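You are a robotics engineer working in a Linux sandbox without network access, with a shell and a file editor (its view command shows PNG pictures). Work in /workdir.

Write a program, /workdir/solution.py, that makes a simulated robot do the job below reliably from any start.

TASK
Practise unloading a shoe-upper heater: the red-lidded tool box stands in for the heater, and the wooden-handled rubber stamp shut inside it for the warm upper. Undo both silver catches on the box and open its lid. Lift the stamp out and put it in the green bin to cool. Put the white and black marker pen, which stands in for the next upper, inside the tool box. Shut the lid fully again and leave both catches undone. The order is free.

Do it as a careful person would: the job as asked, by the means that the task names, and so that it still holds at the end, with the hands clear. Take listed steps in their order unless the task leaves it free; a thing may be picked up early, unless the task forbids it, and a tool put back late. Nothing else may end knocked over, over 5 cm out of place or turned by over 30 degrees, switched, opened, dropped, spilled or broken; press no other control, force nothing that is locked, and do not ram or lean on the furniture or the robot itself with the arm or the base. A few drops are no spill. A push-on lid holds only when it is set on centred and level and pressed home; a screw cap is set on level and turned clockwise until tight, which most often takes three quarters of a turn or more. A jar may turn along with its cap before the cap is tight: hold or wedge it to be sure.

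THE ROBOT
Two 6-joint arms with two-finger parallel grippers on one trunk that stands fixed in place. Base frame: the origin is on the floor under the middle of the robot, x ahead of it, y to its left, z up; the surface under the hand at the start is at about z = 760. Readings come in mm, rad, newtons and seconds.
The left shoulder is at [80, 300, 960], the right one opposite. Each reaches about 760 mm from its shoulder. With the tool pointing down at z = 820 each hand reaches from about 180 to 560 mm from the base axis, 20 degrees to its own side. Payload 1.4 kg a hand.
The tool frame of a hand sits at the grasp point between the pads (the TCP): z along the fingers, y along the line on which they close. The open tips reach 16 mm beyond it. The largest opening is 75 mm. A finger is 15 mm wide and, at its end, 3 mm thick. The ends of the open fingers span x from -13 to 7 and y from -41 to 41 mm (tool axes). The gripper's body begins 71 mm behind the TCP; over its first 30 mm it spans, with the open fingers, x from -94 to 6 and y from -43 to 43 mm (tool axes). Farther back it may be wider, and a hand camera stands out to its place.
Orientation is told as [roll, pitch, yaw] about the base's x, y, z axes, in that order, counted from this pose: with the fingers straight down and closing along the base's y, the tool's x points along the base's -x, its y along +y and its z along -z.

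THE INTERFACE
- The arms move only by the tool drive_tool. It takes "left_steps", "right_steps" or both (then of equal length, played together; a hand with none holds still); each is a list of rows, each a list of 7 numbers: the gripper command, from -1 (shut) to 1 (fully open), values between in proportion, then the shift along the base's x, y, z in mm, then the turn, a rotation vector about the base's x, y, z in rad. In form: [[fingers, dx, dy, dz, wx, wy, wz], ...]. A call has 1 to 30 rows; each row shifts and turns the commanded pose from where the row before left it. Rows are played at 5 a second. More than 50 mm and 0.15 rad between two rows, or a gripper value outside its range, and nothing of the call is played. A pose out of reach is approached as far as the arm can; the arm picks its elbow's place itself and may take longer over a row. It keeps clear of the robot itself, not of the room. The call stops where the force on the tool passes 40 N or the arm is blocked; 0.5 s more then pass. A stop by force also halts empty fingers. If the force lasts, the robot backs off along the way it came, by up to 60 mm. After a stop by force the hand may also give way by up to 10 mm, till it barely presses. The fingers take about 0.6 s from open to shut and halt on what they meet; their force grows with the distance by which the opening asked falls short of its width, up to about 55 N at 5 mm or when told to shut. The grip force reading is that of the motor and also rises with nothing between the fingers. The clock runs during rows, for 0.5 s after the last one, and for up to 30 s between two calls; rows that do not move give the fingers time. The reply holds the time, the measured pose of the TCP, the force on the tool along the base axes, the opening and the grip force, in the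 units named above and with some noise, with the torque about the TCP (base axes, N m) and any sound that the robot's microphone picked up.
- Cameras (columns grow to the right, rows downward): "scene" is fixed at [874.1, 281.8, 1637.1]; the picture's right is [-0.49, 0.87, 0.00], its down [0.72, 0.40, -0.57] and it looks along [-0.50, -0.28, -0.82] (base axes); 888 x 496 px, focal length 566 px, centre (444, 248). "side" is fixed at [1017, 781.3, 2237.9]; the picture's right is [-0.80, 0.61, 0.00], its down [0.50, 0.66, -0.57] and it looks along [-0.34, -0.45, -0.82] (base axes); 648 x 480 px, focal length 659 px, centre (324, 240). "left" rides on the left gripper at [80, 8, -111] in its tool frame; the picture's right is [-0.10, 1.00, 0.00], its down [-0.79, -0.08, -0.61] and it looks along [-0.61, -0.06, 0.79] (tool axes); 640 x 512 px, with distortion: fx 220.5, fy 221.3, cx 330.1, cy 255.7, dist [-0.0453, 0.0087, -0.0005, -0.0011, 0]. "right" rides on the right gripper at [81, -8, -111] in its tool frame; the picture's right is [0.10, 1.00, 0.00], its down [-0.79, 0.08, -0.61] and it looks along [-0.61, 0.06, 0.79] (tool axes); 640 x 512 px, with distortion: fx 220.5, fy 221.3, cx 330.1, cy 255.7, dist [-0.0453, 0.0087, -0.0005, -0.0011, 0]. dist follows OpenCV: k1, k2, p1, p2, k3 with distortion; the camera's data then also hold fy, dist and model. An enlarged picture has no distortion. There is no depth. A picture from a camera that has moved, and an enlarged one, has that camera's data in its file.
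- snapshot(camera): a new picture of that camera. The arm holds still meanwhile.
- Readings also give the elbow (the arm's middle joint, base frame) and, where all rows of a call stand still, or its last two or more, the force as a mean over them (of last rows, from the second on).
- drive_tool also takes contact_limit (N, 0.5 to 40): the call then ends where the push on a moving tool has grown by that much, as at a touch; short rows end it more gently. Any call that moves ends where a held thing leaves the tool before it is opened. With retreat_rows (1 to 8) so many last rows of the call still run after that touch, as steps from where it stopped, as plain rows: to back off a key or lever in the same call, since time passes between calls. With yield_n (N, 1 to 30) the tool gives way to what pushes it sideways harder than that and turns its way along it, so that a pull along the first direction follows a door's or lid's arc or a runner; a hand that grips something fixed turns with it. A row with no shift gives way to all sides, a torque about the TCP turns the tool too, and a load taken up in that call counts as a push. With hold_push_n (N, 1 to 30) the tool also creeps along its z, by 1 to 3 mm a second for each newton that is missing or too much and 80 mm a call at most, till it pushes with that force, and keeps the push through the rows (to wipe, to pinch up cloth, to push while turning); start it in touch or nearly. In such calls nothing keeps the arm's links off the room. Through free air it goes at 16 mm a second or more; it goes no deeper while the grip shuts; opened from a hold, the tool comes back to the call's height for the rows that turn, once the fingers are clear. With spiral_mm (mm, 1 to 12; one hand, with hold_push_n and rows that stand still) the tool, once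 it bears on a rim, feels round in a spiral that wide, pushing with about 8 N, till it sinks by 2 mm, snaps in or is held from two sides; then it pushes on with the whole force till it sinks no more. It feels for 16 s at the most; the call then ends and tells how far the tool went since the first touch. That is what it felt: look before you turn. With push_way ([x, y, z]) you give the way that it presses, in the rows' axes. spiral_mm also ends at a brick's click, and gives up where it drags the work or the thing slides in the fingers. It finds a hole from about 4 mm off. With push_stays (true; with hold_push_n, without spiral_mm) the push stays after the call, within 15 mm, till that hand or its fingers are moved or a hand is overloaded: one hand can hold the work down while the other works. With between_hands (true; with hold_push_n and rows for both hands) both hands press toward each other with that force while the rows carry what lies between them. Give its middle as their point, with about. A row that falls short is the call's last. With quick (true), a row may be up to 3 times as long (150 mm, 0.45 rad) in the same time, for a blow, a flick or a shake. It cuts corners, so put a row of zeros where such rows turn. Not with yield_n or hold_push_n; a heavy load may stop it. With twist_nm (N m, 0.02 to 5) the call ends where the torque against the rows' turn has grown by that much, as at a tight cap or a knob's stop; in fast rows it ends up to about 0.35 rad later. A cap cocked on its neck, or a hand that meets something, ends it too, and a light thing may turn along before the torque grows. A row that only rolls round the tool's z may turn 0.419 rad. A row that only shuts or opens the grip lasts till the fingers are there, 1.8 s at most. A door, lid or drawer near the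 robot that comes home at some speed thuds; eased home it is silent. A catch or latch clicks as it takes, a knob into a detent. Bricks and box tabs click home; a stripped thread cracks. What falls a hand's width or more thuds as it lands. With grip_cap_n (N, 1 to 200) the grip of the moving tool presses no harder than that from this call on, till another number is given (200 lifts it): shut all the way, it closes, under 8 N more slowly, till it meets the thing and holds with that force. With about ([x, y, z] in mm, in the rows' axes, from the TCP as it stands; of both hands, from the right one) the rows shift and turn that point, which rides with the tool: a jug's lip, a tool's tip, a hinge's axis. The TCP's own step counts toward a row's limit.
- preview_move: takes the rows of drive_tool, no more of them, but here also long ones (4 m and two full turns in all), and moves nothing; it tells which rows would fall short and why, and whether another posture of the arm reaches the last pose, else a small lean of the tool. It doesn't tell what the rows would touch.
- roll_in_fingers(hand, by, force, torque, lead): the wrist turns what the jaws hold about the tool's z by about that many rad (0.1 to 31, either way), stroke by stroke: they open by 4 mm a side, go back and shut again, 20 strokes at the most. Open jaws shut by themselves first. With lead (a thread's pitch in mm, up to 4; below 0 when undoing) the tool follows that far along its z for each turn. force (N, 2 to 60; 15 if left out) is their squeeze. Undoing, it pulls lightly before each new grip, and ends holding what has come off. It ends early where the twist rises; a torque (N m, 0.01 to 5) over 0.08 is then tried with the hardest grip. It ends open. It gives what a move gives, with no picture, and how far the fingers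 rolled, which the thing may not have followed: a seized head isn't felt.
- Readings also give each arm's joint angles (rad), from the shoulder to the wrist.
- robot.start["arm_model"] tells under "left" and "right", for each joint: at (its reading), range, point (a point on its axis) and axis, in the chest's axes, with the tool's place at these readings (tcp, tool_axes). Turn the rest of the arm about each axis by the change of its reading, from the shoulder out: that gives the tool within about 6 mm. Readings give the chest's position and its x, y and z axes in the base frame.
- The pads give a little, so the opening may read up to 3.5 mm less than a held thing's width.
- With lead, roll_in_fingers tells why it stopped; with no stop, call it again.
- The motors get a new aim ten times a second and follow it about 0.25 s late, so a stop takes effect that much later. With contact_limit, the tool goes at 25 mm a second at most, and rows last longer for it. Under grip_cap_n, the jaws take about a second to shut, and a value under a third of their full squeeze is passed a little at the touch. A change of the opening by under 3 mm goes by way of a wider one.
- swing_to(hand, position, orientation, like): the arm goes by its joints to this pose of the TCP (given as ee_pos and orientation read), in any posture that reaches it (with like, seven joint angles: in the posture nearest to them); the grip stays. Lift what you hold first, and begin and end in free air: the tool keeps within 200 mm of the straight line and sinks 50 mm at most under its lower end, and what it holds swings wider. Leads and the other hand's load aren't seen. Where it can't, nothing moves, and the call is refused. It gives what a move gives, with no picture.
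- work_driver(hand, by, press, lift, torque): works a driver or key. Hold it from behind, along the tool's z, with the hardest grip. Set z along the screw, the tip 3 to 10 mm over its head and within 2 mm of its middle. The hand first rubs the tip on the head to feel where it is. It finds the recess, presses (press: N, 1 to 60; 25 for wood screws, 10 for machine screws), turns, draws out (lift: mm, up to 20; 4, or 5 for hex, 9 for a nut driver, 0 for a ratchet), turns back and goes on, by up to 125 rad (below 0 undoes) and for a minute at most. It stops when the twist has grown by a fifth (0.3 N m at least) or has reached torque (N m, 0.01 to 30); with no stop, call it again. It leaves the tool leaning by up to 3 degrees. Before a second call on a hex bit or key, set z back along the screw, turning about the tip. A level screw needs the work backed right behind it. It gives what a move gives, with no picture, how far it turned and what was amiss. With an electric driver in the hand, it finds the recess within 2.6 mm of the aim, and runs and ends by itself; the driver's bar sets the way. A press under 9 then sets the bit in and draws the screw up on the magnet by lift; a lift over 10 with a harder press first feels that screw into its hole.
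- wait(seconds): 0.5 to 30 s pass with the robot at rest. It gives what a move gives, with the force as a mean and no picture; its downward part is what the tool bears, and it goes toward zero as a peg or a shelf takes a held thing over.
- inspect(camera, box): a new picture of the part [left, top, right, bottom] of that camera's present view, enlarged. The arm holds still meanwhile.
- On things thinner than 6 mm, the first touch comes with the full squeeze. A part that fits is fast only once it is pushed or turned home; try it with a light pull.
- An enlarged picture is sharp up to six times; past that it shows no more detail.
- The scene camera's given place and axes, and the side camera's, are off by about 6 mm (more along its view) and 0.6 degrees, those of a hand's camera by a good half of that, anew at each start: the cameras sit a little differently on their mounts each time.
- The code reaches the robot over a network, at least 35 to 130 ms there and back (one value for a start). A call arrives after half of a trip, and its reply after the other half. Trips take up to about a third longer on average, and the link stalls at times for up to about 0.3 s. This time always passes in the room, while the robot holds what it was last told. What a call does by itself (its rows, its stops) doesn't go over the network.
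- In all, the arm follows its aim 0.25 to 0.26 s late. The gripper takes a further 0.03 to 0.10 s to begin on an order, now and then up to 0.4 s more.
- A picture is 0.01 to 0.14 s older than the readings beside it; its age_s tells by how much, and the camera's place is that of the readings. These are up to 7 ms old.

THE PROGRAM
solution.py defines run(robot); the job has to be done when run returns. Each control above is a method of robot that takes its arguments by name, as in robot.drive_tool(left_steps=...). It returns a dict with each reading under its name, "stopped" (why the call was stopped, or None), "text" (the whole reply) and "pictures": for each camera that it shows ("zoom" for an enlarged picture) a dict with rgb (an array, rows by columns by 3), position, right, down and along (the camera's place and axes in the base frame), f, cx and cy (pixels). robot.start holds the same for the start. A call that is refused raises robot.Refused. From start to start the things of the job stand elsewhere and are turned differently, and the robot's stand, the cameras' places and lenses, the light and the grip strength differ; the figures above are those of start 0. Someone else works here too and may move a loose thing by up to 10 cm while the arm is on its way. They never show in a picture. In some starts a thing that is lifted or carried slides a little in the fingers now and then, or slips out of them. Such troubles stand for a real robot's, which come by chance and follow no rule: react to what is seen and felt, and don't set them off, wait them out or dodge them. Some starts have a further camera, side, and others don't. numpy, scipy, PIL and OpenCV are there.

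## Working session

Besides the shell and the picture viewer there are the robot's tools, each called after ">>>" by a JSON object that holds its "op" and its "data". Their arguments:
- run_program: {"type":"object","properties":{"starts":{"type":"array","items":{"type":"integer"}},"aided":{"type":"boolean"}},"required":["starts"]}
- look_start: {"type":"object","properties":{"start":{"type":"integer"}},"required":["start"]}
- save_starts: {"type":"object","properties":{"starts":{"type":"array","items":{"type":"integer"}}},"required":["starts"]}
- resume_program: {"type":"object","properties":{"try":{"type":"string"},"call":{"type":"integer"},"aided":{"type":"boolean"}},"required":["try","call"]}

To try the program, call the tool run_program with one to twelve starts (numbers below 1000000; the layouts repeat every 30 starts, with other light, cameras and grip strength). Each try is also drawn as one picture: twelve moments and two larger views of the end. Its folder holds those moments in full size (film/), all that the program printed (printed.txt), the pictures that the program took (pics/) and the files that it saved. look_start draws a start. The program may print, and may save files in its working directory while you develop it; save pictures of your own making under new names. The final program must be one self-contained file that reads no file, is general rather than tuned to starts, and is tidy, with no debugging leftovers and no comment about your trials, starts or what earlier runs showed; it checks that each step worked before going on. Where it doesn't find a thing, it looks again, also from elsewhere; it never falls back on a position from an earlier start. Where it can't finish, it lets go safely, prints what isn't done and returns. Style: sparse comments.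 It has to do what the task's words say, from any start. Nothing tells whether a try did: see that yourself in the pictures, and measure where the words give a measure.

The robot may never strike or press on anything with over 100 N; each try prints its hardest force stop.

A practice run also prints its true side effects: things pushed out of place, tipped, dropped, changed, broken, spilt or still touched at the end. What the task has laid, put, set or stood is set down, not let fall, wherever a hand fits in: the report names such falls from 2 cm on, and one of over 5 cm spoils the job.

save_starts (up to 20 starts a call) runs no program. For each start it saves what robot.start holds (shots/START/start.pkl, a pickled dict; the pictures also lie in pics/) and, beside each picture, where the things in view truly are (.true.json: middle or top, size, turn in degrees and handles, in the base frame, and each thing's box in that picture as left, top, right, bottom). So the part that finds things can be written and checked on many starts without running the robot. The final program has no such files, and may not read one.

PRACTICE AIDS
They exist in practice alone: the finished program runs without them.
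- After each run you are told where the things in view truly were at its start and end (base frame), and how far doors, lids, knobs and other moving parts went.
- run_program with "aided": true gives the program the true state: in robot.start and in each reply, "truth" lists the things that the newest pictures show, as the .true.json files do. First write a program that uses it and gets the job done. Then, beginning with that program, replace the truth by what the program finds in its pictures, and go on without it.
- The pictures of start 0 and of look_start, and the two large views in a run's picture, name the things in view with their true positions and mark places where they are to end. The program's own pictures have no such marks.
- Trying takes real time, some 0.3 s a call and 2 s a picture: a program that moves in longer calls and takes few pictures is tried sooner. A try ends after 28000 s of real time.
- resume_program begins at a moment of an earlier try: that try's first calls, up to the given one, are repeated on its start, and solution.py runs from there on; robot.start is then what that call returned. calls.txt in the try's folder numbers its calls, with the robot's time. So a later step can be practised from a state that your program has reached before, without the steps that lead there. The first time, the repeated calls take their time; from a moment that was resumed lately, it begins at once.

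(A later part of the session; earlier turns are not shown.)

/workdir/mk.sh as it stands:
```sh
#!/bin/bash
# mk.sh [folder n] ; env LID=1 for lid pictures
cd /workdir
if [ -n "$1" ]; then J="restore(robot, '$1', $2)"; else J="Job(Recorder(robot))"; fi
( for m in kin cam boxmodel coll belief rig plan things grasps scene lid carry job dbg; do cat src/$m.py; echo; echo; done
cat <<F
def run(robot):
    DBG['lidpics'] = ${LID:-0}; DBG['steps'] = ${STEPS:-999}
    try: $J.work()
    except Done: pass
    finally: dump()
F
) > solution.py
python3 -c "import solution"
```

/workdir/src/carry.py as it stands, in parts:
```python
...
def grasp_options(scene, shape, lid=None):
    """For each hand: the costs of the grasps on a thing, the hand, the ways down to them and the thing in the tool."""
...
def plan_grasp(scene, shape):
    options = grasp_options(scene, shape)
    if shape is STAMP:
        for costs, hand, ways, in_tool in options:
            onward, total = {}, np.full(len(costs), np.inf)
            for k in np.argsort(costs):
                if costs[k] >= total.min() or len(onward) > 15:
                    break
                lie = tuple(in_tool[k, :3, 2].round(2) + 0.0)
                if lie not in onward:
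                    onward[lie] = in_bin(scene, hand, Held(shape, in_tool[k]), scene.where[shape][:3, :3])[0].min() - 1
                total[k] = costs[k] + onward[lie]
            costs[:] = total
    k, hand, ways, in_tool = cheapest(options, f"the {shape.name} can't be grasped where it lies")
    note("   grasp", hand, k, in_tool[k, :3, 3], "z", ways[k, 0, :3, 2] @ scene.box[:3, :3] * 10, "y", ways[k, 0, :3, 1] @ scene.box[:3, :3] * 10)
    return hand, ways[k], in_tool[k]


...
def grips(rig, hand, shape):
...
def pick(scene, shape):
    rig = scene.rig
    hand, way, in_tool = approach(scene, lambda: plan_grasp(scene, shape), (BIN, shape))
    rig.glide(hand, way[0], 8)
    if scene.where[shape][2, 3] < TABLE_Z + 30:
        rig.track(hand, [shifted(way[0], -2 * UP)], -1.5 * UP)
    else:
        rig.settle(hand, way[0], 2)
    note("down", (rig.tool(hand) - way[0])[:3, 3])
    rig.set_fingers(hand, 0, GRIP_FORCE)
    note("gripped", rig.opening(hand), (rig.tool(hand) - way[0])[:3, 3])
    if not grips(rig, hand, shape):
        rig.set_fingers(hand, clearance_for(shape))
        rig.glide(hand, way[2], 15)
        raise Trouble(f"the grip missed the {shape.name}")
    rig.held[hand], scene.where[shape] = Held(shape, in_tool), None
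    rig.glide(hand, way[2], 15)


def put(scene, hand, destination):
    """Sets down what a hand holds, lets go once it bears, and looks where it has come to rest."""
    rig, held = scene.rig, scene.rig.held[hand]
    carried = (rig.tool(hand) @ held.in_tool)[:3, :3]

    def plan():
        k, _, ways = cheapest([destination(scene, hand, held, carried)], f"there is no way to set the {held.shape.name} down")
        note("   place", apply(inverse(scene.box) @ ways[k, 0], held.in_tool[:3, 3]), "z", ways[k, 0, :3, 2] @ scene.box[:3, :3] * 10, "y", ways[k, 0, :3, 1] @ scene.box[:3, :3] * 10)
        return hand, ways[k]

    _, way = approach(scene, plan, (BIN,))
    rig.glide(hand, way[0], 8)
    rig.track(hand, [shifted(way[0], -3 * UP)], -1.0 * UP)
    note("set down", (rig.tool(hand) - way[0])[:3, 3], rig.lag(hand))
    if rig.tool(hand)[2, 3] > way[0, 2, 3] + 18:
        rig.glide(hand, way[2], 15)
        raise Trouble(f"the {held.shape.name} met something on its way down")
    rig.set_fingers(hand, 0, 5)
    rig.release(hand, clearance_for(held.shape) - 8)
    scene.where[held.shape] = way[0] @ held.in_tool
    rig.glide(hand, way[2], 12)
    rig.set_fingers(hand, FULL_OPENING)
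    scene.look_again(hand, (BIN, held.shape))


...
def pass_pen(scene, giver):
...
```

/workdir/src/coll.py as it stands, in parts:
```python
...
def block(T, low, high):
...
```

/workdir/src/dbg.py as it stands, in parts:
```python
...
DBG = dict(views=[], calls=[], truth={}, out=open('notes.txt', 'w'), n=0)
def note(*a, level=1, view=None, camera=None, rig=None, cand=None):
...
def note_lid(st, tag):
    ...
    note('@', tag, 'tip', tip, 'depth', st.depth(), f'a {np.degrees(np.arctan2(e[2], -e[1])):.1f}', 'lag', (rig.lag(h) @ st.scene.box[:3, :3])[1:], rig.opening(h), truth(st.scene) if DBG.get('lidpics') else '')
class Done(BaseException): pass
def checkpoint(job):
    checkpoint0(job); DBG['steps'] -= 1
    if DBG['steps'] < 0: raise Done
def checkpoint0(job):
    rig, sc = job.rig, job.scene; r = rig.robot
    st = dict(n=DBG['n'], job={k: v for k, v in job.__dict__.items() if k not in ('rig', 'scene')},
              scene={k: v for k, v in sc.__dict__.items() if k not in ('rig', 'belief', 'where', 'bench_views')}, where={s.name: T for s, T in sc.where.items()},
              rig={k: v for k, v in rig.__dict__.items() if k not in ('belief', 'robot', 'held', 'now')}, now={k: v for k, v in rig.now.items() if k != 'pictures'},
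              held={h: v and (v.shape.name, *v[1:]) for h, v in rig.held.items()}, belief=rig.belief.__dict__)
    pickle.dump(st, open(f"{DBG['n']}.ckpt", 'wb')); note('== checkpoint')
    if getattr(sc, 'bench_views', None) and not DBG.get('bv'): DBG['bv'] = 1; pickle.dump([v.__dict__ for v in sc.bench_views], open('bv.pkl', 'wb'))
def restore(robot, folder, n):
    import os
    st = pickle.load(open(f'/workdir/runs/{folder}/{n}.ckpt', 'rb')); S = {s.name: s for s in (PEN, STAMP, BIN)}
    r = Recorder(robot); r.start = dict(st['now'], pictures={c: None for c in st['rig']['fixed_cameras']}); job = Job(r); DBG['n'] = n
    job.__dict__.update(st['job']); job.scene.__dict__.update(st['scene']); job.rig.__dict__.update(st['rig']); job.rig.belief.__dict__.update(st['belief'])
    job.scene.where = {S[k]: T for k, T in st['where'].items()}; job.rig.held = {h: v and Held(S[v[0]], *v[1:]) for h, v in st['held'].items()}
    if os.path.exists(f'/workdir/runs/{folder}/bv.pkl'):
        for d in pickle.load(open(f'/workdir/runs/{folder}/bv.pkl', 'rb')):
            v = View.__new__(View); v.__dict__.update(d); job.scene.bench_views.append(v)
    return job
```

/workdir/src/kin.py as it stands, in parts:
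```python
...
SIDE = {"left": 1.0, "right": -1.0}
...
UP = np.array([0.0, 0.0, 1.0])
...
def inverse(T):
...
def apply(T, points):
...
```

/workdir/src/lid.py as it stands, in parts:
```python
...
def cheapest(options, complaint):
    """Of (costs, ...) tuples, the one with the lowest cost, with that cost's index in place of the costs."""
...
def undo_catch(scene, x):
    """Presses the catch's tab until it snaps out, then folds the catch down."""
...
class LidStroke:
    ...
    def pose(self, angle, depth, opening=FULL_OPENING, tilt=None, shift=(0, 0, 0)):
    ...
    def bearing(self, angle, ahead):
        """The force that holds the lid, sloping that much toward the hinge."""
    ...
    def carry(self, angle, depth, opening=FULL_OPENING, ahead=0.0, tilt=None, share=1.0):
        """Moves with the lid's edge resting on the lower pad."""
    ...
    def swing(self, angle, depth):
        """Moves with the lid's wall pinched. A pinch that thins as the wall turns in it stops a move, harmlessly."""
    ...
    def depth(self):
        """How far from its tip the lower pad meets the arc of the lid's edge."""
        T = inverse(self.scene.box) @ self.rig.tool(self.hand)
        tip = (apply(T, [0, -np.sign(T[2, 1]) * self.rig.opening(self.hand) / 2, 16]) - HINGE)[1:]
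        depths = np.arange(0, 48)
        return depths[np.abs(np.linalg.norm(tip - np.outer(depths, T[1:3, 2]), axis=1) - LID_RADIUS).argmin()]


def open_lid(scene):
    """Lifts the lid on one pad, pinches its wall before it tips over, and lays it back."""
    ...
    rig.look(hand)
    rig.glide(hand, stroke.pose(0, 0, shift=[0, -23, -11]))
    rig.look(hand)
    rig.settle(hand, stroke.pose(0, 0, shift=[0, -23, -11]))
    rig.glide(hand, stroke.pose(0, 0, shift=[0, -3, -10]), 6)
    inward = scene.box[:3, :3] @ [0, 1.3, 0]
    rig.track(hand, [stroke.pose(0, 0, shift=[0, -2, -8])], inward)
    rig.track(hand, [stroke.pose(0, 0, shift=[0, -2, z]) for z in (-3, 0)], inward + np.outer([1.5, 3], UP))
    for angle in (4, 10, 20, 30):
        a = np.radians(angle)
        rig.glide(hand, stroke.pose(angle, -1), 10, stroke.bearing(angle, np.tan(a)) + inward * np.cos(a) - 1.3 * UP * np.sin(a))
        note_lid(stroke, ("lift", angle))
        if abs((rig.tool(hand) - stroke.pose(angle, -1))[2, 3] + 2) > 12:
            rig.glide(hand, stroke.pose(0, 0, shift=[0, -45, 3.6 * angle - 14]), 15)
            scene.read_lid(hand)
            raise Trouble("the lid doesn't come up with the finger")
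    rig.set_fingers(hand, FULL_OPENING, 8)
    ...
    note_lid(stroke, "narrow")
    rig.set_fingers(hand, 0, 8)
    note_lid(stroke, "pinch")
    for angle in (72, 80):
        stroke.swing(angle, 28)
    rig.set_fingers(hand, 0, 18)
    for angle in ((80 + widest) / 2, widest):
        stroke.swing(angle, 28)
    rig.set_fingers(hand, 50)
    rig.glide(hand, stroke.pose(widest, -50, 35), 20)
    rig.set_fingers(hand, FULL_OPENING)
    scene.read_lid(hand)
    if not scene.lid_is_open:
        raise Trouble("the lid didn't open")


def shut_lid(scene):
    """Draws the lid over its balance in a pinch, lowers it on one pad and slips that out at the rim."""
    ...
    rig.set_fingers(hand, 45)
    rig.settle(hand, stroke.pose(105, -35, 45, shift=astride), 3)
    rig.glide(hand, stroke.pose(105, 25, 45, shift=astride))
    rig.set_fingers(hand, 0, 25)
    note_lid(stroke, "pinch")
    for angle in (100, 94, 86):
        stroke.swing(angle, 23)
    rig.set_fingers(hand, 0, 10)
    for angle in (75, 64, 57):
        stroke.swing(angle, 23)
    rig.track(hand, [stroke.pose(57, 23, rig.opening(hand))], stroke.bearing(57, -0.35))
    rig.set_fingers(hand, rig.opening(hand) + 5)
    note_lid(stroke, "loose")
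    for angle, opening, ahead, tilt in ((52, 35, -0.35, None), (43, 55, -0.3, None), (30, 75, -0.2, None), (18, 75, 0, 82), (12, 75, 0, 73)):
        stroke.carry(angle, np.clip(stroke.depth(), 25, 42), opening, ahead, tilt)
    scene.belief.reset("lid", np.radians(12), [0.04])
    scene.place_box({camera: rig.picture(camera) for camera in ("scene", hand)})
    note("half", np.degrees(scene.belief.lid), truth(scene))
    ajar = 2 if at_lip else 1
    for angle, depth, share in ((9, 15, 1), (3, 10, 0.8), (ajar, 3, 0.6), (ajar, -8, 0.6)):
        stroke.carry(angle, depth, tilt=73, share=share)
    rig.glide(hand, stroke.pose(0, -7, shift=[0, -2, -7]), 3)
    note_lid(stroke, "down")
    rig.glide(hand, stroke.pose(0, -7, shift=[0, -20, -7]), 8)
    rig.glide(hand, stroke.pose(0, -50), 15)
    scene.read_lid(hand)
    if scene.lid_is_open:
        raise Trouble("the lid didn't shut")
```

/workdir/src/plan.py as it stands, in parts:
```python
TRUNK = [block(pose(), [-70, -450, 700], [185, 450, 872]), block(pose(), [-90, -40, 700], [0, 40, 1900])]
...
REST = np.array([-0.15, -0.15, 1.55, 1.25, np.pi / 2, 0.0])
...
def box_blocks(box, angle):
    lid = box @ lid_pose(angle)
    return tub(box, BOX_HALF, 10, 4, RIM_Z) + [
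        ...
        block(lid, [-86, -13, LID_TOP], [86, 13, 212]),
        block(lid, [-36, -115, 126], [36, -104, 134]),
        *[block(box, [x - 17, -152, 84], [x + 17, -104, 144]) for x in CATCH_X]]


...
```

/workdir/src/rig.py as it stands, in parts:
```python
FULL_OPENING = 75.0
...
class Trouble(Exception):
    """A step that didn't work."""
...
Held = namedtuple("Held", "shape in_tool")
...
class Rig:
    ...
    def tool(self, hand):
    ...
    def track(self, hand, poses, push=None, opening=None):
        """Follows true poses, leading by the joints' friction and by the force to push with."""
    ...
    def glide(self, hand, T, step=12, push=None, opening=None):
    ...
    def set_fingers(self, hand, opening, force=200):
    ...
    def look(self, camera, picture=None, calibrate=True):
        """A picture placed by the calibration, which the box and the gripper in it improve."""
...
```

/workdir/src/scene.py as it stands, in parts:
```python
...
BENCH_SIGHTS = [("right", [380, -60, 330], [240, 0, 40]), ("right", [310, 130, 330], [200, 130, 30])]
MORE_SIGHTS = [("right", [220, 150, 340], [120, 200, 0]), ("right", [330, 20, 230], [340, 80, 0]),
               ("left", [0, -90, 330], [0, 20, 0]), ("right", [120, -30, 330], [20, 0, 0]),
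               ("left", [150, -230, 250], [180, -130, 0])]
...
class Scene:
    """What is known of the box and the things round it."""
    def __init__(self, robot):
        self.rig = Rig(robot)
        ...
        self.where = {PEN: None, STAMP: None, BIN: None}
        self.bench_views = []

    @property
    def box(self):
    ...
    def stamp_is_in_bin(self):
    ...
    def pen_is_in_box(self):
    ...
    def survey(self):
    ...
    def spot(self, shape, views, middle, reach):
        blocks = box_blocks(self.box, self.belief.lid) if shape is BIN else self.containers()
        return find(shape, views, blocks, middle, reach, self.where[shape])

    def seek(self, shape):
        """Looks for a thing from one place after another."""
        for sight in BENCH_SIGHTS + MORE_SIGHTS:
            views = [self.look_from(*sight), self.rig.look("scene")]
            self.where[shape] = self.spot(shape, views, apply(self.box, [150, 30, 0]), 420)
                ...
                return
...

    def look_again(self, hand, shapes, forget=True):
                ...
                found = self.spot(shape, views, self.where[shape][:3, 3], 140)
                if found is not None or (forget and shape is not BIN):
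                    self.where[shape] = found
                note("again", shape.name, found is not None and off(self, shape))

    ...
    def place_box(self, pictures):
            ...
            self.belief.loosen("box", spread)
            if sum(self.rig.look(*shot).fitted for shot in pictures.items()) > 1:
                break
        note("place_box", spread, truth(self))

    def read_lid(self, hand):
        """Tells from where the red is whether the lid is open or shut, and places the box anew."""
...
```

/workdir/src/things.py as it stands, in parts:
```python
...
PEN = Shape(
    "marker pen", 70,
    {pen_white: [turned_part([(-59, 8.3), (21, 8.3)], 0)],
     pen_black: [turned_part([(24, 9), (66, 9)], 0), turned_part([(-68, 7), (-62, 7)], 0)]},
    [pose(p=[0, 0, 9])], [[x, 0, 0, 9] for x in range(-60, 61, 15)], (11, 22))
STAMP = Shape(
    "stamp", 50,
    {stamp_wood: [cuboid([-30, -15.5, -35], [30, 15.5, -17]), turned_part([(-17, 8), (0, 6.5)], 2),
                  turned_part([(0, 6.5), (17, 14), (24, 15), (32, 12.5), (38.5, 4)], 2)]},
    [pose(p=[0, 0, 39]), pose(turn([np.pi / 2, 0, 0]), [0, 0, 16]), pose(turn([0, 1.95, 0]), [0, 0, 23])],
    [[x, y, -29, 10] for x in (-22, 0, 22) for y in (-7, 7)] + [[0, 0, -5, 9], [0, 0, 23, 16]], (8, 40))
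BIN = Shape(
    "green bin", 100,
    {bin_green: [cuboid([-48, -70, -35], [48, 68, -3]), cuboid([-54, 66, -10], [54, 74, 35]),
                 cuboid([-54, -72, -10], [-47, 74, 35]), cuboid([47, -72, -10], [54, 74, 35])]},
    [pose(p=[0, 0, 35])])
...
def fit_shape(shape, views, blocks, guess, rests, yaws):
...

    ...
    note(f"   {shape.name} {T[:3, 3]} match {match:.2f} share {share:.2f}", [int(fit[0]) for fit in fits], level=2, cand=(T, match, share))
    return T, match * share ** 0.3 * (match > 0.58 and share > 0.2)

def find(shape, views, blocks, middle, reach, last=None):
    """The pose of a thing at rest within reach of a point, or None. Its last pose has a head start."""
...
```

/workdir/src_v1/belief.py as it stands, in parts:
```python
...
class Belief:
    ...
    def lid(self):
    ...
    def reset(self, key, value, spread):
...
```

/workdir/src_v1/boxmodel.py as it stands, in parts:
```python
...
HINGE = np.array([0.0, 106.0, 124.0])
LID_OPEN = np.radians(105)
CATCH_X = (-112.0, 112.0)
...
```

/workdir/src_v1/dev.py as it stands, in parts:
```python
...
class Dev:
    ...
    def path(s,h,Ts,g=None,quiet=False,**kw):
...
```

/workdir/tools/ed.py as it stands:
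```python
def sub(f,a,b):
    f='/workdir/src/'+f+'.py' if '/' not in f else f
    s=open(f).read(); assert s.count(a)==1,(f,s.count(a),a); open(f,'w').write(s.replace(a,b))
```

```bash
cd /workdir && python3 - <<'E'
import sys; sys.path.insert(0,'tools')
from ed import sub
sub('scene','return find(shape, views, blocks, middle','return find(shape, views, blocks + TRUNK, middle')
sub('plan','''        block(lid, [-36, -115, 126], [36, -104, 134]),
''','''        block(lid, [-36, -115, 126], [36, -104, 134]),
        block(box, HINGE - [200, 5, 5], HINGE + [200, 5, 5]),
''')
sub('things','match > 0.58','match > 0.6')
s=open('src/lid.py').read()
a=s.index('    for angle in (4, 10, 20, 30):'); b=s.index('    rig.set_fingers(hand, 50)')
s=s[:a]+'''    for angle in (4, 10, 20):
        a = np.radians(angle)
        rig.glide(hand, stroke.pose(angle, -1), 10, stroke.bearing(angle, np.tan(a)) + inward * np.cos(a) - 1.3 * UP * np.sin(a))
        note_lid(stroke, ("lift", angle))
        if not -22 < (rig.tool(hand) - stroke.pose(angle, -1))[2, 3] < 11:
            rig.glide(hand, stroke.pose(0, 0, shift=[0, -45, 3.6 * angle - 14]), 15)
            scene.read_lid(hand)
            raise Trouble("the lid doesn't come up with the finger")
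    stroke.carry(32, 14, ahead=0.5)
    for angle, opening, ahead in ((44, 58, 0.3), (54, 40, 0.1), (62, 24, 0)):
        stroke.carry(angle, np.clip(stroke.depth() + 2, 20, 40), opening, ahead)
    depth = np.clip(stroke.depth(), 26, 42)
    rig.set_fingers(hand, 0, 9)
    note_lid(stroke, "pinch")
    for angle in (72, 80, (80 + widest) / 2, widest):
        stroke.swing(angle, np.interp(angle, [80, 100], [depth, 28]))
'''+s[b:]
a=s.index('    for angle in (75, 64, 57):'); b=s.index('    scene.belief.reset("lid", np.radians(12)')
s=s[:a]+'''    for angle in (75, 64, 56, 50):
        stroke.swing(angle, 23)
    rig.track(hand, [rig.tool(hand)], stroke.bearing(45, 0))
    rig.set_fingers(hand, 70)
    note_lid(stroke, "loose")
    for angle, tilt in ((30, 85), (20, 77), (12, 73)):
        stroke.carry(angle, np.clip(stroke.depth(), 25, 65), 70, tilt=tilt)
'''+s[b:]
s=s.replace('''((9, 15, 1), (3, 10, 0.8), (ajar, 3, 0.6), (ajar, -8, 0.6)):
        stroke.carry(angle, depth, tilt=73''','''((9, 15, 1), (4, 10, 1), (ajar, 3, 0.8), (ajar, -7, 0.8)):
        stroke.carry(angle, depth, 70, tilt=73''').replace("np.arange(0, 48)","np.arange(0, 70)")
s=s.replace('''    rig.glide(hand, stroke.pose(0, -7, shift=[0, -2, -7]), 3)
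''','''    rig.glide(hand, stroke.pose(0, -7, 70, shift=[0, -1, -7]), 3)
''').replace('stroke.pose(0, -7, shift=[0, -20, -7]), 8)','stroke.pose(0, -7, 70, shift=[0, -20, -7]), 8)').replace('stroke.pose(0, -50), 15)','stroke.pose(0, -50), 15, opening=FULL_OPENING)')
open('src/lid.py','w').write(s)
E
LID=1 STEPS=1 ./mk.sh 023_start5 87
```

```text
(no output)
```

>>> {"op": "resume_program", "data": {"try": "023_start5", "call": 87, "aided": true}}

```text
start 5: the program ran to its end; ended at 166 s after 47 calls; force stops 0; side effects: none; picture: runs/025_start5/film.png
truly, at the start (base frame, mm): left tool box catch middle [610.0, 185.0, 880.0], turned to 0.1 degrees (shut 0.0, open 80.0); right tool box catch middle [451.0, 27.0, 880.0], turned to 0.1 degrees (shut 0.0, open 80.0); tool box lid middle [610.0, 26.0, 927.0], turned to -0.0 degrees (shut 0.0, open 105.0); counting bin middle [368.0, -141.0, 795.0], turned 58.0 degrees; marker pen middle [454.0, -256.0, 769.0], turned 30.0 degrees; tool box middle [610.0, 27.0, 821.0], turned -135.0 degrees; ink pad middle [474.0, -403.0, 768.0], turned -135.0 degrees; paper packing slip middle [196.0, -245.0, 760.0], its own corners [[208.0, -155.0, 761.0], [107.0, -264.0, 760.0], [184.0, -335.0, 760.0], [285.0, -227.0, 761.0]], 100% lying open; battery fan speed dial middle [617.0, -504.0, 807.0], turned to 0.0 degrees (shut 0.0, open 120.0); battery fan middle [611.0, -574.0, 959.0], turned 175.0 degrees; battery fan vanes middle [615.0, -533.0, 1025.0], turned to 0.0 degrees (shut 0.0, open 180.0); reject bin middle [767.0, -449.0, 805.0], turned -135.0 degrees; rusty small nut middle [764.0, -474.0, 769.0], turned -90.0 degrees; rusty lock nut middle [781.0, -435.0, 770.0], turned -115.0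 degrees; small washer middle [823.0, -338.0, 765.0], turned -113.0 degrees
truly, at the end (base frame, mm): left tool box catch middle [594.0, 199.0, 854.0], turned to 80.0 degrees (shut 0.0, open 80.0); right tool box catch middle [435.0, 40.0, 854.0], turned to 80.0 degrees (shut 0.0, open 80.0); tool box lid middle [728.0, -95.0, 978.0], turned to 105.0 degrees (shut 0.0, open 105.0); rubber stamp middle [569.0, -6.0, 803.0], turned -135.0 degrees; counting bin middle [368.0, -141.0, 795.0], turned 58.0 degrees; marker pen middle [454.0, -256.0, 769.0], turned 30.0 degrees; tool box middle [603.0, 31.0, 821.0], turned -135.0 degrees; battery fan vanes middle [615.0, -533.0, 1025.0], turned to 0.0 degrees (shut 0.0, open 180.0); ink pad middle [474.0, -403.0, 768.0], turned -135.0 degrees; paper packing slip middle [196.0, -245.0, 760.0], its own corners [[208.0, -155.0, 761.0], [107.0, -264.0, 760.0], [184.0, -335.0, 760.0], [285.0, -227.0, 761.0]], 100% lying open; battery fan middle [611.0, -574.0, 959.0], turned 175.0 degrees; battery fan speed dial middle [617.0, -504.0, 807.0], turned to 0.0 degrees (shut 0.0, open 120.0)
truly, parts that move: left tool box catch turns from 0 (shut) to 80 (open) degrees: 0.1 at the start, 0.1 to 80 on the way, 80 at the end; right tool box catch turns from 0 (shut) to 80 (open) degrees: 0.1 at the start, 0.1 to 80 on the way, 80 at the end; tool box lid turns from 0 (shut) to 105 (open) degrees: -0 at the start, -0 to 105 on the way, 105 at the end; battery fan speed dial turns from 0 (shut) to 120 (open) degrees: 0 at the start, 0 to 0 on the way, 0 at the end; battery fan vanes turns from 0 (shut) to 180 (open) degrees: 0 at the start, 0 to 0 on the way, 0 at the end
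```

```bash
cd /workdir && ./nn 25 99; LID=1 STEPS=1 ./mk.sh 023_start6 175
```

```text
103 @ ('lift', 4) tip [-0.3 -102.4 135.6] depth 0 a 3.2 lag [-12.9 -45] 75.0 true [609 26] -135.0 [80.0, 80.0, 2.5]
105 @ ('lift', 10) tip [-0.9 -99.2 162.6] depth 0 a 10.7 lag [-4.7 -24] 75.0 true [609 26] -135.0 [80.0, 80.0, 10.2]
107 @ ('lift', 20) tip [1.3 -90.9 189.8] depth 0 a 18.5 lag [-3.3 -23.8] 75.0 true [609 26] -135.0 [80.0, 80.0, 17.9]
109 @ ('carry', 32, 14) tip [0 -56.3 234.2] depth 14 a 32.0 lag [-1.8 -28.5] 75.0 true [609 26] -135.0 [80.0, 80.0, 31.8]
111 @ ('carry', 44, (20)) tip [0.1 -24.4 273] depth 15 a 45.6 lag [-2.7 -13.2] 58.3 true [609 27] -135.0 [80.0, 80.0, 45.3]
113 @ ('carry', 54, (20)) tip [0.6 1.7 295.1] depth 16 a 54.6 lag [-2.3 -17.5] 39.6 true [607 28] -135.0 [80.0, 80.0, 53.4]
115 @ ('carry', 62, (20)) tip [1 26.8 310.6] depth 19 a 61.9 lag [-1.1 -13.4] 24.2 true [606 28] -135.0 [80.0, 80.0, 60.1]
117 @ pinch tip [1.7 27.6 310.9] depth 19 a 62.1 lag [0.7 -19.3] 11.5 true [605 29] -135.0 [80.0, 80.0, 60.1]
119 @ ('swing', 72, (26.0)) tip [0.5 65.5 328.9] depth 0 a 78.8 lag [-2.8 5.3] 9.8 true [605 29] -135.0 [80.0, 80.0, 71.2]
121 @ ('swing', 80, (26.0)) tip [0.9 93.1 332.6] depth 5 a 85.1 lag [-3.2 5.7] 10.5 true [605 29] -135.0 [80.0, 80.0, 78.8]
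123 @ ('swing', 87.5, (26.75)) tip [2.1 122.2 331.4] depth 0 a 94.5 lag [-1.5 2.6] 11.6 true [605 29] -135.0 [80.0, 80.0, 86.6]
125 @ ('swing', 95, (27.5)) tip [-2.2 149.5 327.5] depth 1 a 101.8 lag [-1.3 -2.1] 13.9 true [605 29] -135.0 [80.0, 80.0, 94.4]
131 read_lid [0.0, 0.99]
131 place_box [3, 3, 0.012] box [612.5 27.2] -135.0 true [605 29] -135.0 [80.0, 80.0, 105.0]
134 stamp [579 -8.6 803] match 0.88 share 0.90 [2362, 1403, 1351]
134 stamp [49 1.7 43] up 1.0 err [10 -2.6 0] yaw -3
134 == checkpoint
```

>>> {"op": "resume_program", "data": {"try": "023_start6", "call": 175, "aided": true}}

```text
start 6: the program ran to its end; ended at 303 s after 48 calls; force stops 0; side effects: none; picture: runs/026_start6/film.png
truly, at the start (base frame, mm): left tool box catch middle [539.0, 256.0, 880.0], turned to 0.1 degrees (shut 0.0, open 80.0); right tool box catch middle [381.0, 97.0, 880.0], turned to 0.1 degrees (shut 0.0, open 80.0); tool box lid middle [539.0, 97.0, 927.0], turned to -0.0 degrees (shut 0.0, open 105.0); counting bin middle [312.0, -93.0, 795.0], turned -149.0 degrees; marker pen middle [292.0, -224.0, 769.0], turned -54.0 degrees; tool box middle [539.0, 97.0, 821.0], turned -135.0 degrees; ink pad middle [403.0, -332.0, 768.0], turned -135.0 degrees; battery fan speed dial middle [547.0, -433.0, 807.0], turned to 0.0 degrees (shut 0.0, open 120.0); battery fan middle [541.0, -503.0, 959.0], turned 175.0 degrees; battery fan vanes middle [544.0, -462.0, 1025.0], turned to 0.0 degrees (shut 0.0, open 180.0); paper packing slip middle [125.0, -175.0, 760.0], its own corners [[137.0, -85.0, 761.0], [36.0, -193.0, 760.0], [113.0, -265.0, 760.0], [214.0, -156.0, 761.0]], 100% lying open; reject bin middle [697.0, -378.0, 805.0],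 turned -135.0 degrees; rusty small nut middle [693.0, -403.0, 769.0], turned -90.0 degrees; small washer middle [743.0, -238.0, 765.0], turned -106.0 degrees; small washer middle [753.0, -267.0, 765.0], turned -113.0 degrees; small washer middle [772.0, -256.0, 766.0], turned -105.0 degrees
truly, at the end (base frame, mm): left tool box catch middle [517.0, 274.0, 854.0], turned to 80.0 degrees (shut 0.0, open 80.0); right tool box catch middle [361.0, 114.0, 854.0], turned to 80.0 degrees (shut 0.0, open 80.0); tool box lid middle [529.0, 106.0, 927.0], turned to -0.0 degrees (shut 0.0, open 105.0); rubber stamp middle [307.0, -92.0, 803.0], turned -161.0 degrees; counting bin middle [312.0, -93.0, 795.0], turned -149.0 degrees; tool box middle [529.0, 107.0, 821.0], turned -134.0 degrees; battery fan vanes middle [544.0, -462.0, 1025.0], turned to 0.0 degrees (shut 0.0, open 180.0); ink pad middle [403.0, -332.0, 768.0], turned -135.0 degrees; battery fan middle [541.0, -503.0, 959.0], turned 175.0 degrees; battery fan speed dial middle [547.0, -433.0, 807.0], turned to 0.0 degrees (shut 0.0, open 120.0); paper packing slip middle [125.0, -175.0, 760.0], its own corners [[137.0, -85.0, 761.0], [36.0, -193.0, 760.0], [113.0, -265.0, 760.0], [214.0, -156.0, 761.0]], 100% lying open
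truly, parts that move: left tool box catch turns from 0 (shut) to 80 (open) degrees: 0.1 at the start, 0.1 to 80 on the way, 80 at the end; right tool box catch turns from 0 (shut) to 80 (open) degrees: 0.1 at the start, 0 to 80 on the way, 80 at the end; tool box lid turns from 0 (shut) to 105 (open) degrees: -0 at the start, -0 to 105 on the way, -0 at the end; battery fan speed dial turns from 0 (shut) to 120 (open) degrees: 0 at the start, 0 to 0 on the way, 0 at the end; battery fan vanes turns from 0 (shut) to 180 (open) degrees: 0 at the start, 0 to 0 on the way, 0 at the end
```

```bash
cd /workdir && ./nn 26
```

```text
175 == checkpoint
175 stroke left [0 90 0 10 72]
182 @ pinch tip [-3.5 185.5 315.3] depth 35 a 103.0 lag [-3.6 -1.1] 11.2 true [532.7 101.6] -134.0 [80.0, 80.0, 105.0]
184 @ ('swing', 100, 23) tip [-6.4 162.2 321.8] depth 41 a 94.7 lag [1.8 -7.5] 10.9 true [532.7 101.6] -134.0 [80.0, 80.0, 98.5]
186 @ ('swing', 94, 23) tip [-6.3 141 327.6] depth 34 a 90.5 lag [1.7 -4.6] 10.8 true [532.7 101.6] -134.0 [80.0, 80.0, 92.4]
188 @ ('swing', 86, 23) tip [-6.1 112.3 330.6] depth 33 a 82.7 lag [1.6 -3.4] 10.6 true [532.7 101.6] -134.0 [80.0, 80.0, 84.3]
191 @ ('swing', 75, 23) tip [-4.1 74 327] depth 28 a 73.3 lag [2.4 -2.9] 10.3 true [532.7 101.6] -134.0 [80.0, 80.0, 73.4]
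193 @ ('swing', 64, 23) tip [-4.5 37.4 313] depth 29 a 62.2 lag [2.7 -4.6] 11.5 true [532.7 101.6] -134.0 [80.0, 80.0, 62.8]
195 @ ('swing', 56, 23) tip [-4.5 14.4 298.5] depth 27 a 55.3 lag [4.1 -4.3] 13.6 true [532.7 101.6] -134.0 [80.0, 80.0, 55.7]
197 @ ('swing', 50, 23) tip [-4.2 -2.2 285.9] depth 25 a 50.2 lag [4.3 -2.6] 16.9 true [532.7 101.6] -134.0 [80.0, 80.0, 50.7]
200 @ loose tip [-4.4 -0.3 257.8] depth 57 a 38.4 lag [2.6 -19.4] 69.8 true [532.7 101.6] -134.0 [80.0, 80.0, 38.0]
202 @ ('carry', 30, (57)) tip [-1.8 -18.8 220.1] depth 57 a 29.2 lag [-0.2 -20.8] 69.9 true [532.7 101.6] -134.0 [80.0, 80.0, 28.6]
204 @ ('carry', 20, (57)) tip [0 -33.7 183] depth 57 a 20.1 lag [-1.2 -17] 69.9 true [531.7 101.6] -134.0 [80.0, 80.0, 19.6]
206 @ ('carry', 12, (57)) tip [0.6 -42.3 152.6] depth 57 a 12.5 lag [-2.1 -9.8] 69.9 true [531.7 101.6] -134.0 [80.0, 80.0, 12.0]
208 place_box [15, 15, 0.06] box [535.6 101.4] -134.4 true [531.7 101.6] -134.0 [80.0, 80.0, 12.0]
208 half 11.581408916327156 box [535.6 101.4] -134.4 true [531.7 101.6] -134.0 [80.0, 80.0, 12.0]
210 @ ('carry', 9, 15) tip [3.6 -83.1 151.5] depth 17 a 9.0 lag [-0.3 -18.7] 69.9 true [530.7 104.6] -134.0 [80.0, 80.0, 9.3]
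212 @ ('carry', 4, 10) tip [3.2 -90.1 136.4] depth 12 a 4.4 lag [-0.7 -11.7] 69.9 true [530.7 104.6] -134.0 [80.0, 80.0, 4.9]
214 @ ('carry', 2, 3) tip [3.5 -98.7 128.4] depth 3 a 1.5 lag [-1.2 -12.2] 69.9 true [530.7 104.6] -134.0 [80.0, 80.0, 2.4]
216 @ ('carry', 2, -7) tip [2.9 -107.6 128.1] depth 0 a 1.1 lag [-0.5 -19.5] 69.9 true [530.7 104.6] -134.0 [80.0, 80.0, 1.4]
217 heard thud
218 @ down tip [2.3 -111.6 114.1] depth 0 a -2.6 lag [0.6 0.4] 69.9 true [530.7 104.6] -134.0 [80.0, 80.0, -0.0]
223 read_lid [0.95, 0.1]
223 place_box [3, 3, 0.012] box [533.6 105] -134.2 true [530.7 104.6] -134.0 [80.0, 80.0, -0.0]
223 == checkpoint
```

```bash
cd /workdir && cat > src/job.py <<'E'
class Job:
    """Each task picks its next step from what is seen and held, so that a failed step is simply made up for."""

    def __init__(self, robot):
        self.scene = Scene(robot)
        self.rig = self.scene.rig
        self.surveyed = self.catches_undone = False

    def holder(self):
        """The hand that still holds something; an empty one is opened."""
        rig = self.rig
        for hand, held in rig.held.items():
            if held and not grips(rig, hand, held.shape):
                self.scene.lose(held.shape, rig.tool(hand))
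                rig.held[hand] = None
            if not rig.held[hand] and rig.asked[hand] < FULL_OPENING:
                rig.set_fingers(hand, FULL_OPENING)
        return next((hand for hand in SIDE if rig.held[hand]), None)

    def undo_catches(self):
        for x in CATCH_X[::-1]:
            undo_catch(self.scene, x)

    def open_box(self):
        self.undo_catches()
        open_lid(self.scene)

    def pen_cost(self, lid):
        return min(option[0].min() for option in grasp_options(self.scene, PEN, lid))

    def look_round(self, holder):
        if not self.surveyed:
            self.scene.survey()
            self.surveyed = True
        if self.scene.where[BIN] is None:
            self.scene.seek(BIN)
        return True

    def lay_pen_ready(self, holder):
        """Moves the pen if the open lid would be in the way of grasping it."""
        scene = self.scene
        if holder:
            put(scene, holder, on_bench)
        elif scene.where[PEN] is None:
            scene.seek(PEN)
        elif scene.lid_is_open or scene.pen_is_in_box() or self.pen_cost(LID_OPEN) < self.pen_cost(0) + 2:
            return True
        else:
            pick(scene, PEN)

    def unload(self, holder):
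        scene = self.scene
        if holder:
            put(scene, holder, in_bin)
        elif scene.set_down[STAMP] and scene.stamp_is_in_bin():
            return True
        elif not scene.lid_is_open:
            self.open_box()
        elif scene.where[STAMP] is None:
            scene.seek(STAMP)
        else:
            pick(scene, STAMP)

    def load(self, holder):
        scene = self.scene
        if scene.set_down[PEN] and scene.pen_is_in_box():
            return True
        elif not scene.lid_is_open:
            if self.lay_pen_ready(holder):
                self.open_box()
        elif holder == "right":
            pass_pen(scene, holder)
        elif holder:
            put(scene, holder, in_box)
        elif scene.where[PEN] is None:
            scene.seek(PEN)
        elif np.isinf(self.pen_cost(LID_OPEN)) and not scene.pen_is_in_box():
            shut_lid(scene)
        else:
            pick(scene, PEN)

    def close_box(self, holder):
        if self.scene.lid_is_open:
            shut_lid(self.scene)
        self.undo_catches()
        return True

    def let_go(self, holder):
        if not holder:
            return True
        put(self.scene, holder, on_bench)

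    def stand_clear(self, holder):
        for hand in SIDE:
            self.scene.swing(hand, REST)
        return True

    def attempt(self, task, step):
        """Repeats a step until it tells that its task is done, or has failed too often."""
        if skipped(task): return True
        troubles = 0
        for _ in range(25):
            try:
                checkpoint(self, task)
                if step(self.holder()):
                    return True
            except (Trouble, self.rig.robot.Refused) as trouble:
                print(f"While {task}: {trouble}.")
                note("TROUBLE", trouble)
                troubles += 1
                if troubles == 5:
                    break
        print(f"Not done: {task}.")
        return False

    def work(self):
        if self.attempt("finding the tool box and the green bin", self.look_round):
            for task, step in (("laying the marker pen within reach", self.lay_pen_ready),
                               ("moving the stamp from the tool box to the green bin", self.unload),
                               ("putting the marker pen in the tool box", self.load),
                               ("shutting the lid with both catches undone", self.close_box)):
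                if not self.attempt(task, step) and not self.attempt("setting down what is held", self.let_go):
                    print("Not done: the rest of the job.")
                    return
        else:
            print("Not done: the whole job.")
        self.attempt("taking the hands clear", self.stand_clear)
E
python3 - <<'E'
import sys; sys.path.insert(0,'tools')
from ed import sub
sub('job','self.surveyed = self.catches_undone = False','self.surveyed = False')
sub('dbg','''def checkpoint(job):
    checkpoint0(job)''','''def skipped(task):
    if DBG.get('resume') not in (None, task): return True
    DBG['resume'] = None
def checkpoint(job, task):
    DBG['task'] = task; checkpoint0(job)''')
sub('dbg',"st = dict(n=DBG['n'], ","st = dict(n=DBG['n'], task=DBG['task'], ")
sub('dbg',"""('rig', 'belief', 'where', 'bench_views')}, where={s.name: T for s, T in sc.where.items()},""","""('rig', 'belief', 'bench_views') + BYSHAPE}, byshape={k: {s.name: T for s, T in getattr(sc, k).items()} for k in BYSHAPE},""")
sub('dbg',"""    job.scene.where = {S[k]: T for k, T in st['where'].items()}; job""","""    for a, d in st['byshape'].items(): setattr(job.scene, a, {S[k]: T for k, T in d.items()})
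    DBG['resume'] = st['task']; job""")
sub('dbg',"class Done(","BYSHAPE = ('where', 'lost_at', 'set_down')\nclass Done(")
sub('scene','''        self.bench_views = []

''','''        self.lost_at = {PEN: [330, 100], STAMP: [0, 0], BIN: [280, -30]}
        self.set_down = {PEN: False, STAMP: False}
        self.bench_views = []

''')
sub('scene','''    def seek(self, shape):
        """Looks for a thing from one place after another."""
        for sight in BENCH_SIGHTS + MORE_SIGHTS:
''','''    def lose(self, shape, T):
        self.where[shape], self.lost_at[shape] = None, apply(inverse(self.box), T[:3, 3])[:2]

    def seek(self, shape):
        """Looks for a thing from one place after another, beginning where it was lost."""
        for sight in sorted(BENCH_SIGHTS + MORE_SIGHTS, key=lambda sight: np.linalg.norm(sight[2][:2] - self.lost_at[shape])):
''')
sub('scene','{PEN: [330, 100], STAMP: [0, 0], BIN: [280, -30]}','dict.fromkeys(self.where, np.zeros(2))')
sub('scene','''("left", [0, -90, 330], [0, 20, 0])''','''("left", [30, -110, 330], [10, 10, 20])''')
sub('scene','''                if found is not None or (forget and shape is not BIN):
                    self.where[shape] = found
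''','''                if found is not None:
                    self.where[shape] = found
                elif forget and shape is not BIN:
                    self.lose(shape, self.where[shape])
''')
sub('scene','''            if sum(self.rig.look(*shot).fitted for shot in pictures.items()) > 1:
''','''            if [self.rig.look(*shot).fitted for shot in pictures.items()][0]:
''')
sub('carry','''    rig.held[hand], scene.where[shape] = Held(shape, in_tool), None
''','''    rig.held[hand], scene.where[shape], scene.set_down[shape] = Held(shape, in_tool), None, False
''')
sub('carry','''    scene.where[held.shape] = way[0] @ held.in_tool
''','''    scene.where[held.shape], scene.set_down[held.shape] = way[0] @ held.in_tool, True
''')
sub('carry','''    k, hand, ways, in_tool = cheapest(options, f"the {shape.name} can't''','''    if all(np.isinf(option[0].min()) for option in options):
        scene.lose(shape, scene.where[shape])
    k, hand, ways, in_tool = cheapest(options, f"the {shape.name} can't''')
sub('lid','stroke.pose(0, -7, 70, shift=[0, -1, -7]), 3)','stroke.pose(0, -6, 70, shift=[0, 0, -7]), 1.2)')
E
./mk.sh; cat > sm <<'E'
#!/bin/bash
# sm RUN : summary of each start
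for d in /workdir/runs/$(printf %03d $1)_*; do echo "-- ${d##*/}"; /workdir/nn $1.${d##*start} | grep -E "${2:-TROUBLE|gripped|taken|set down|heard|stopped|stroke|pen False|stamp False|None}" | cut -c1-75 | tr '\n' ';'; echo; done
E
chmod +x sm
```

```text
(no output)
```

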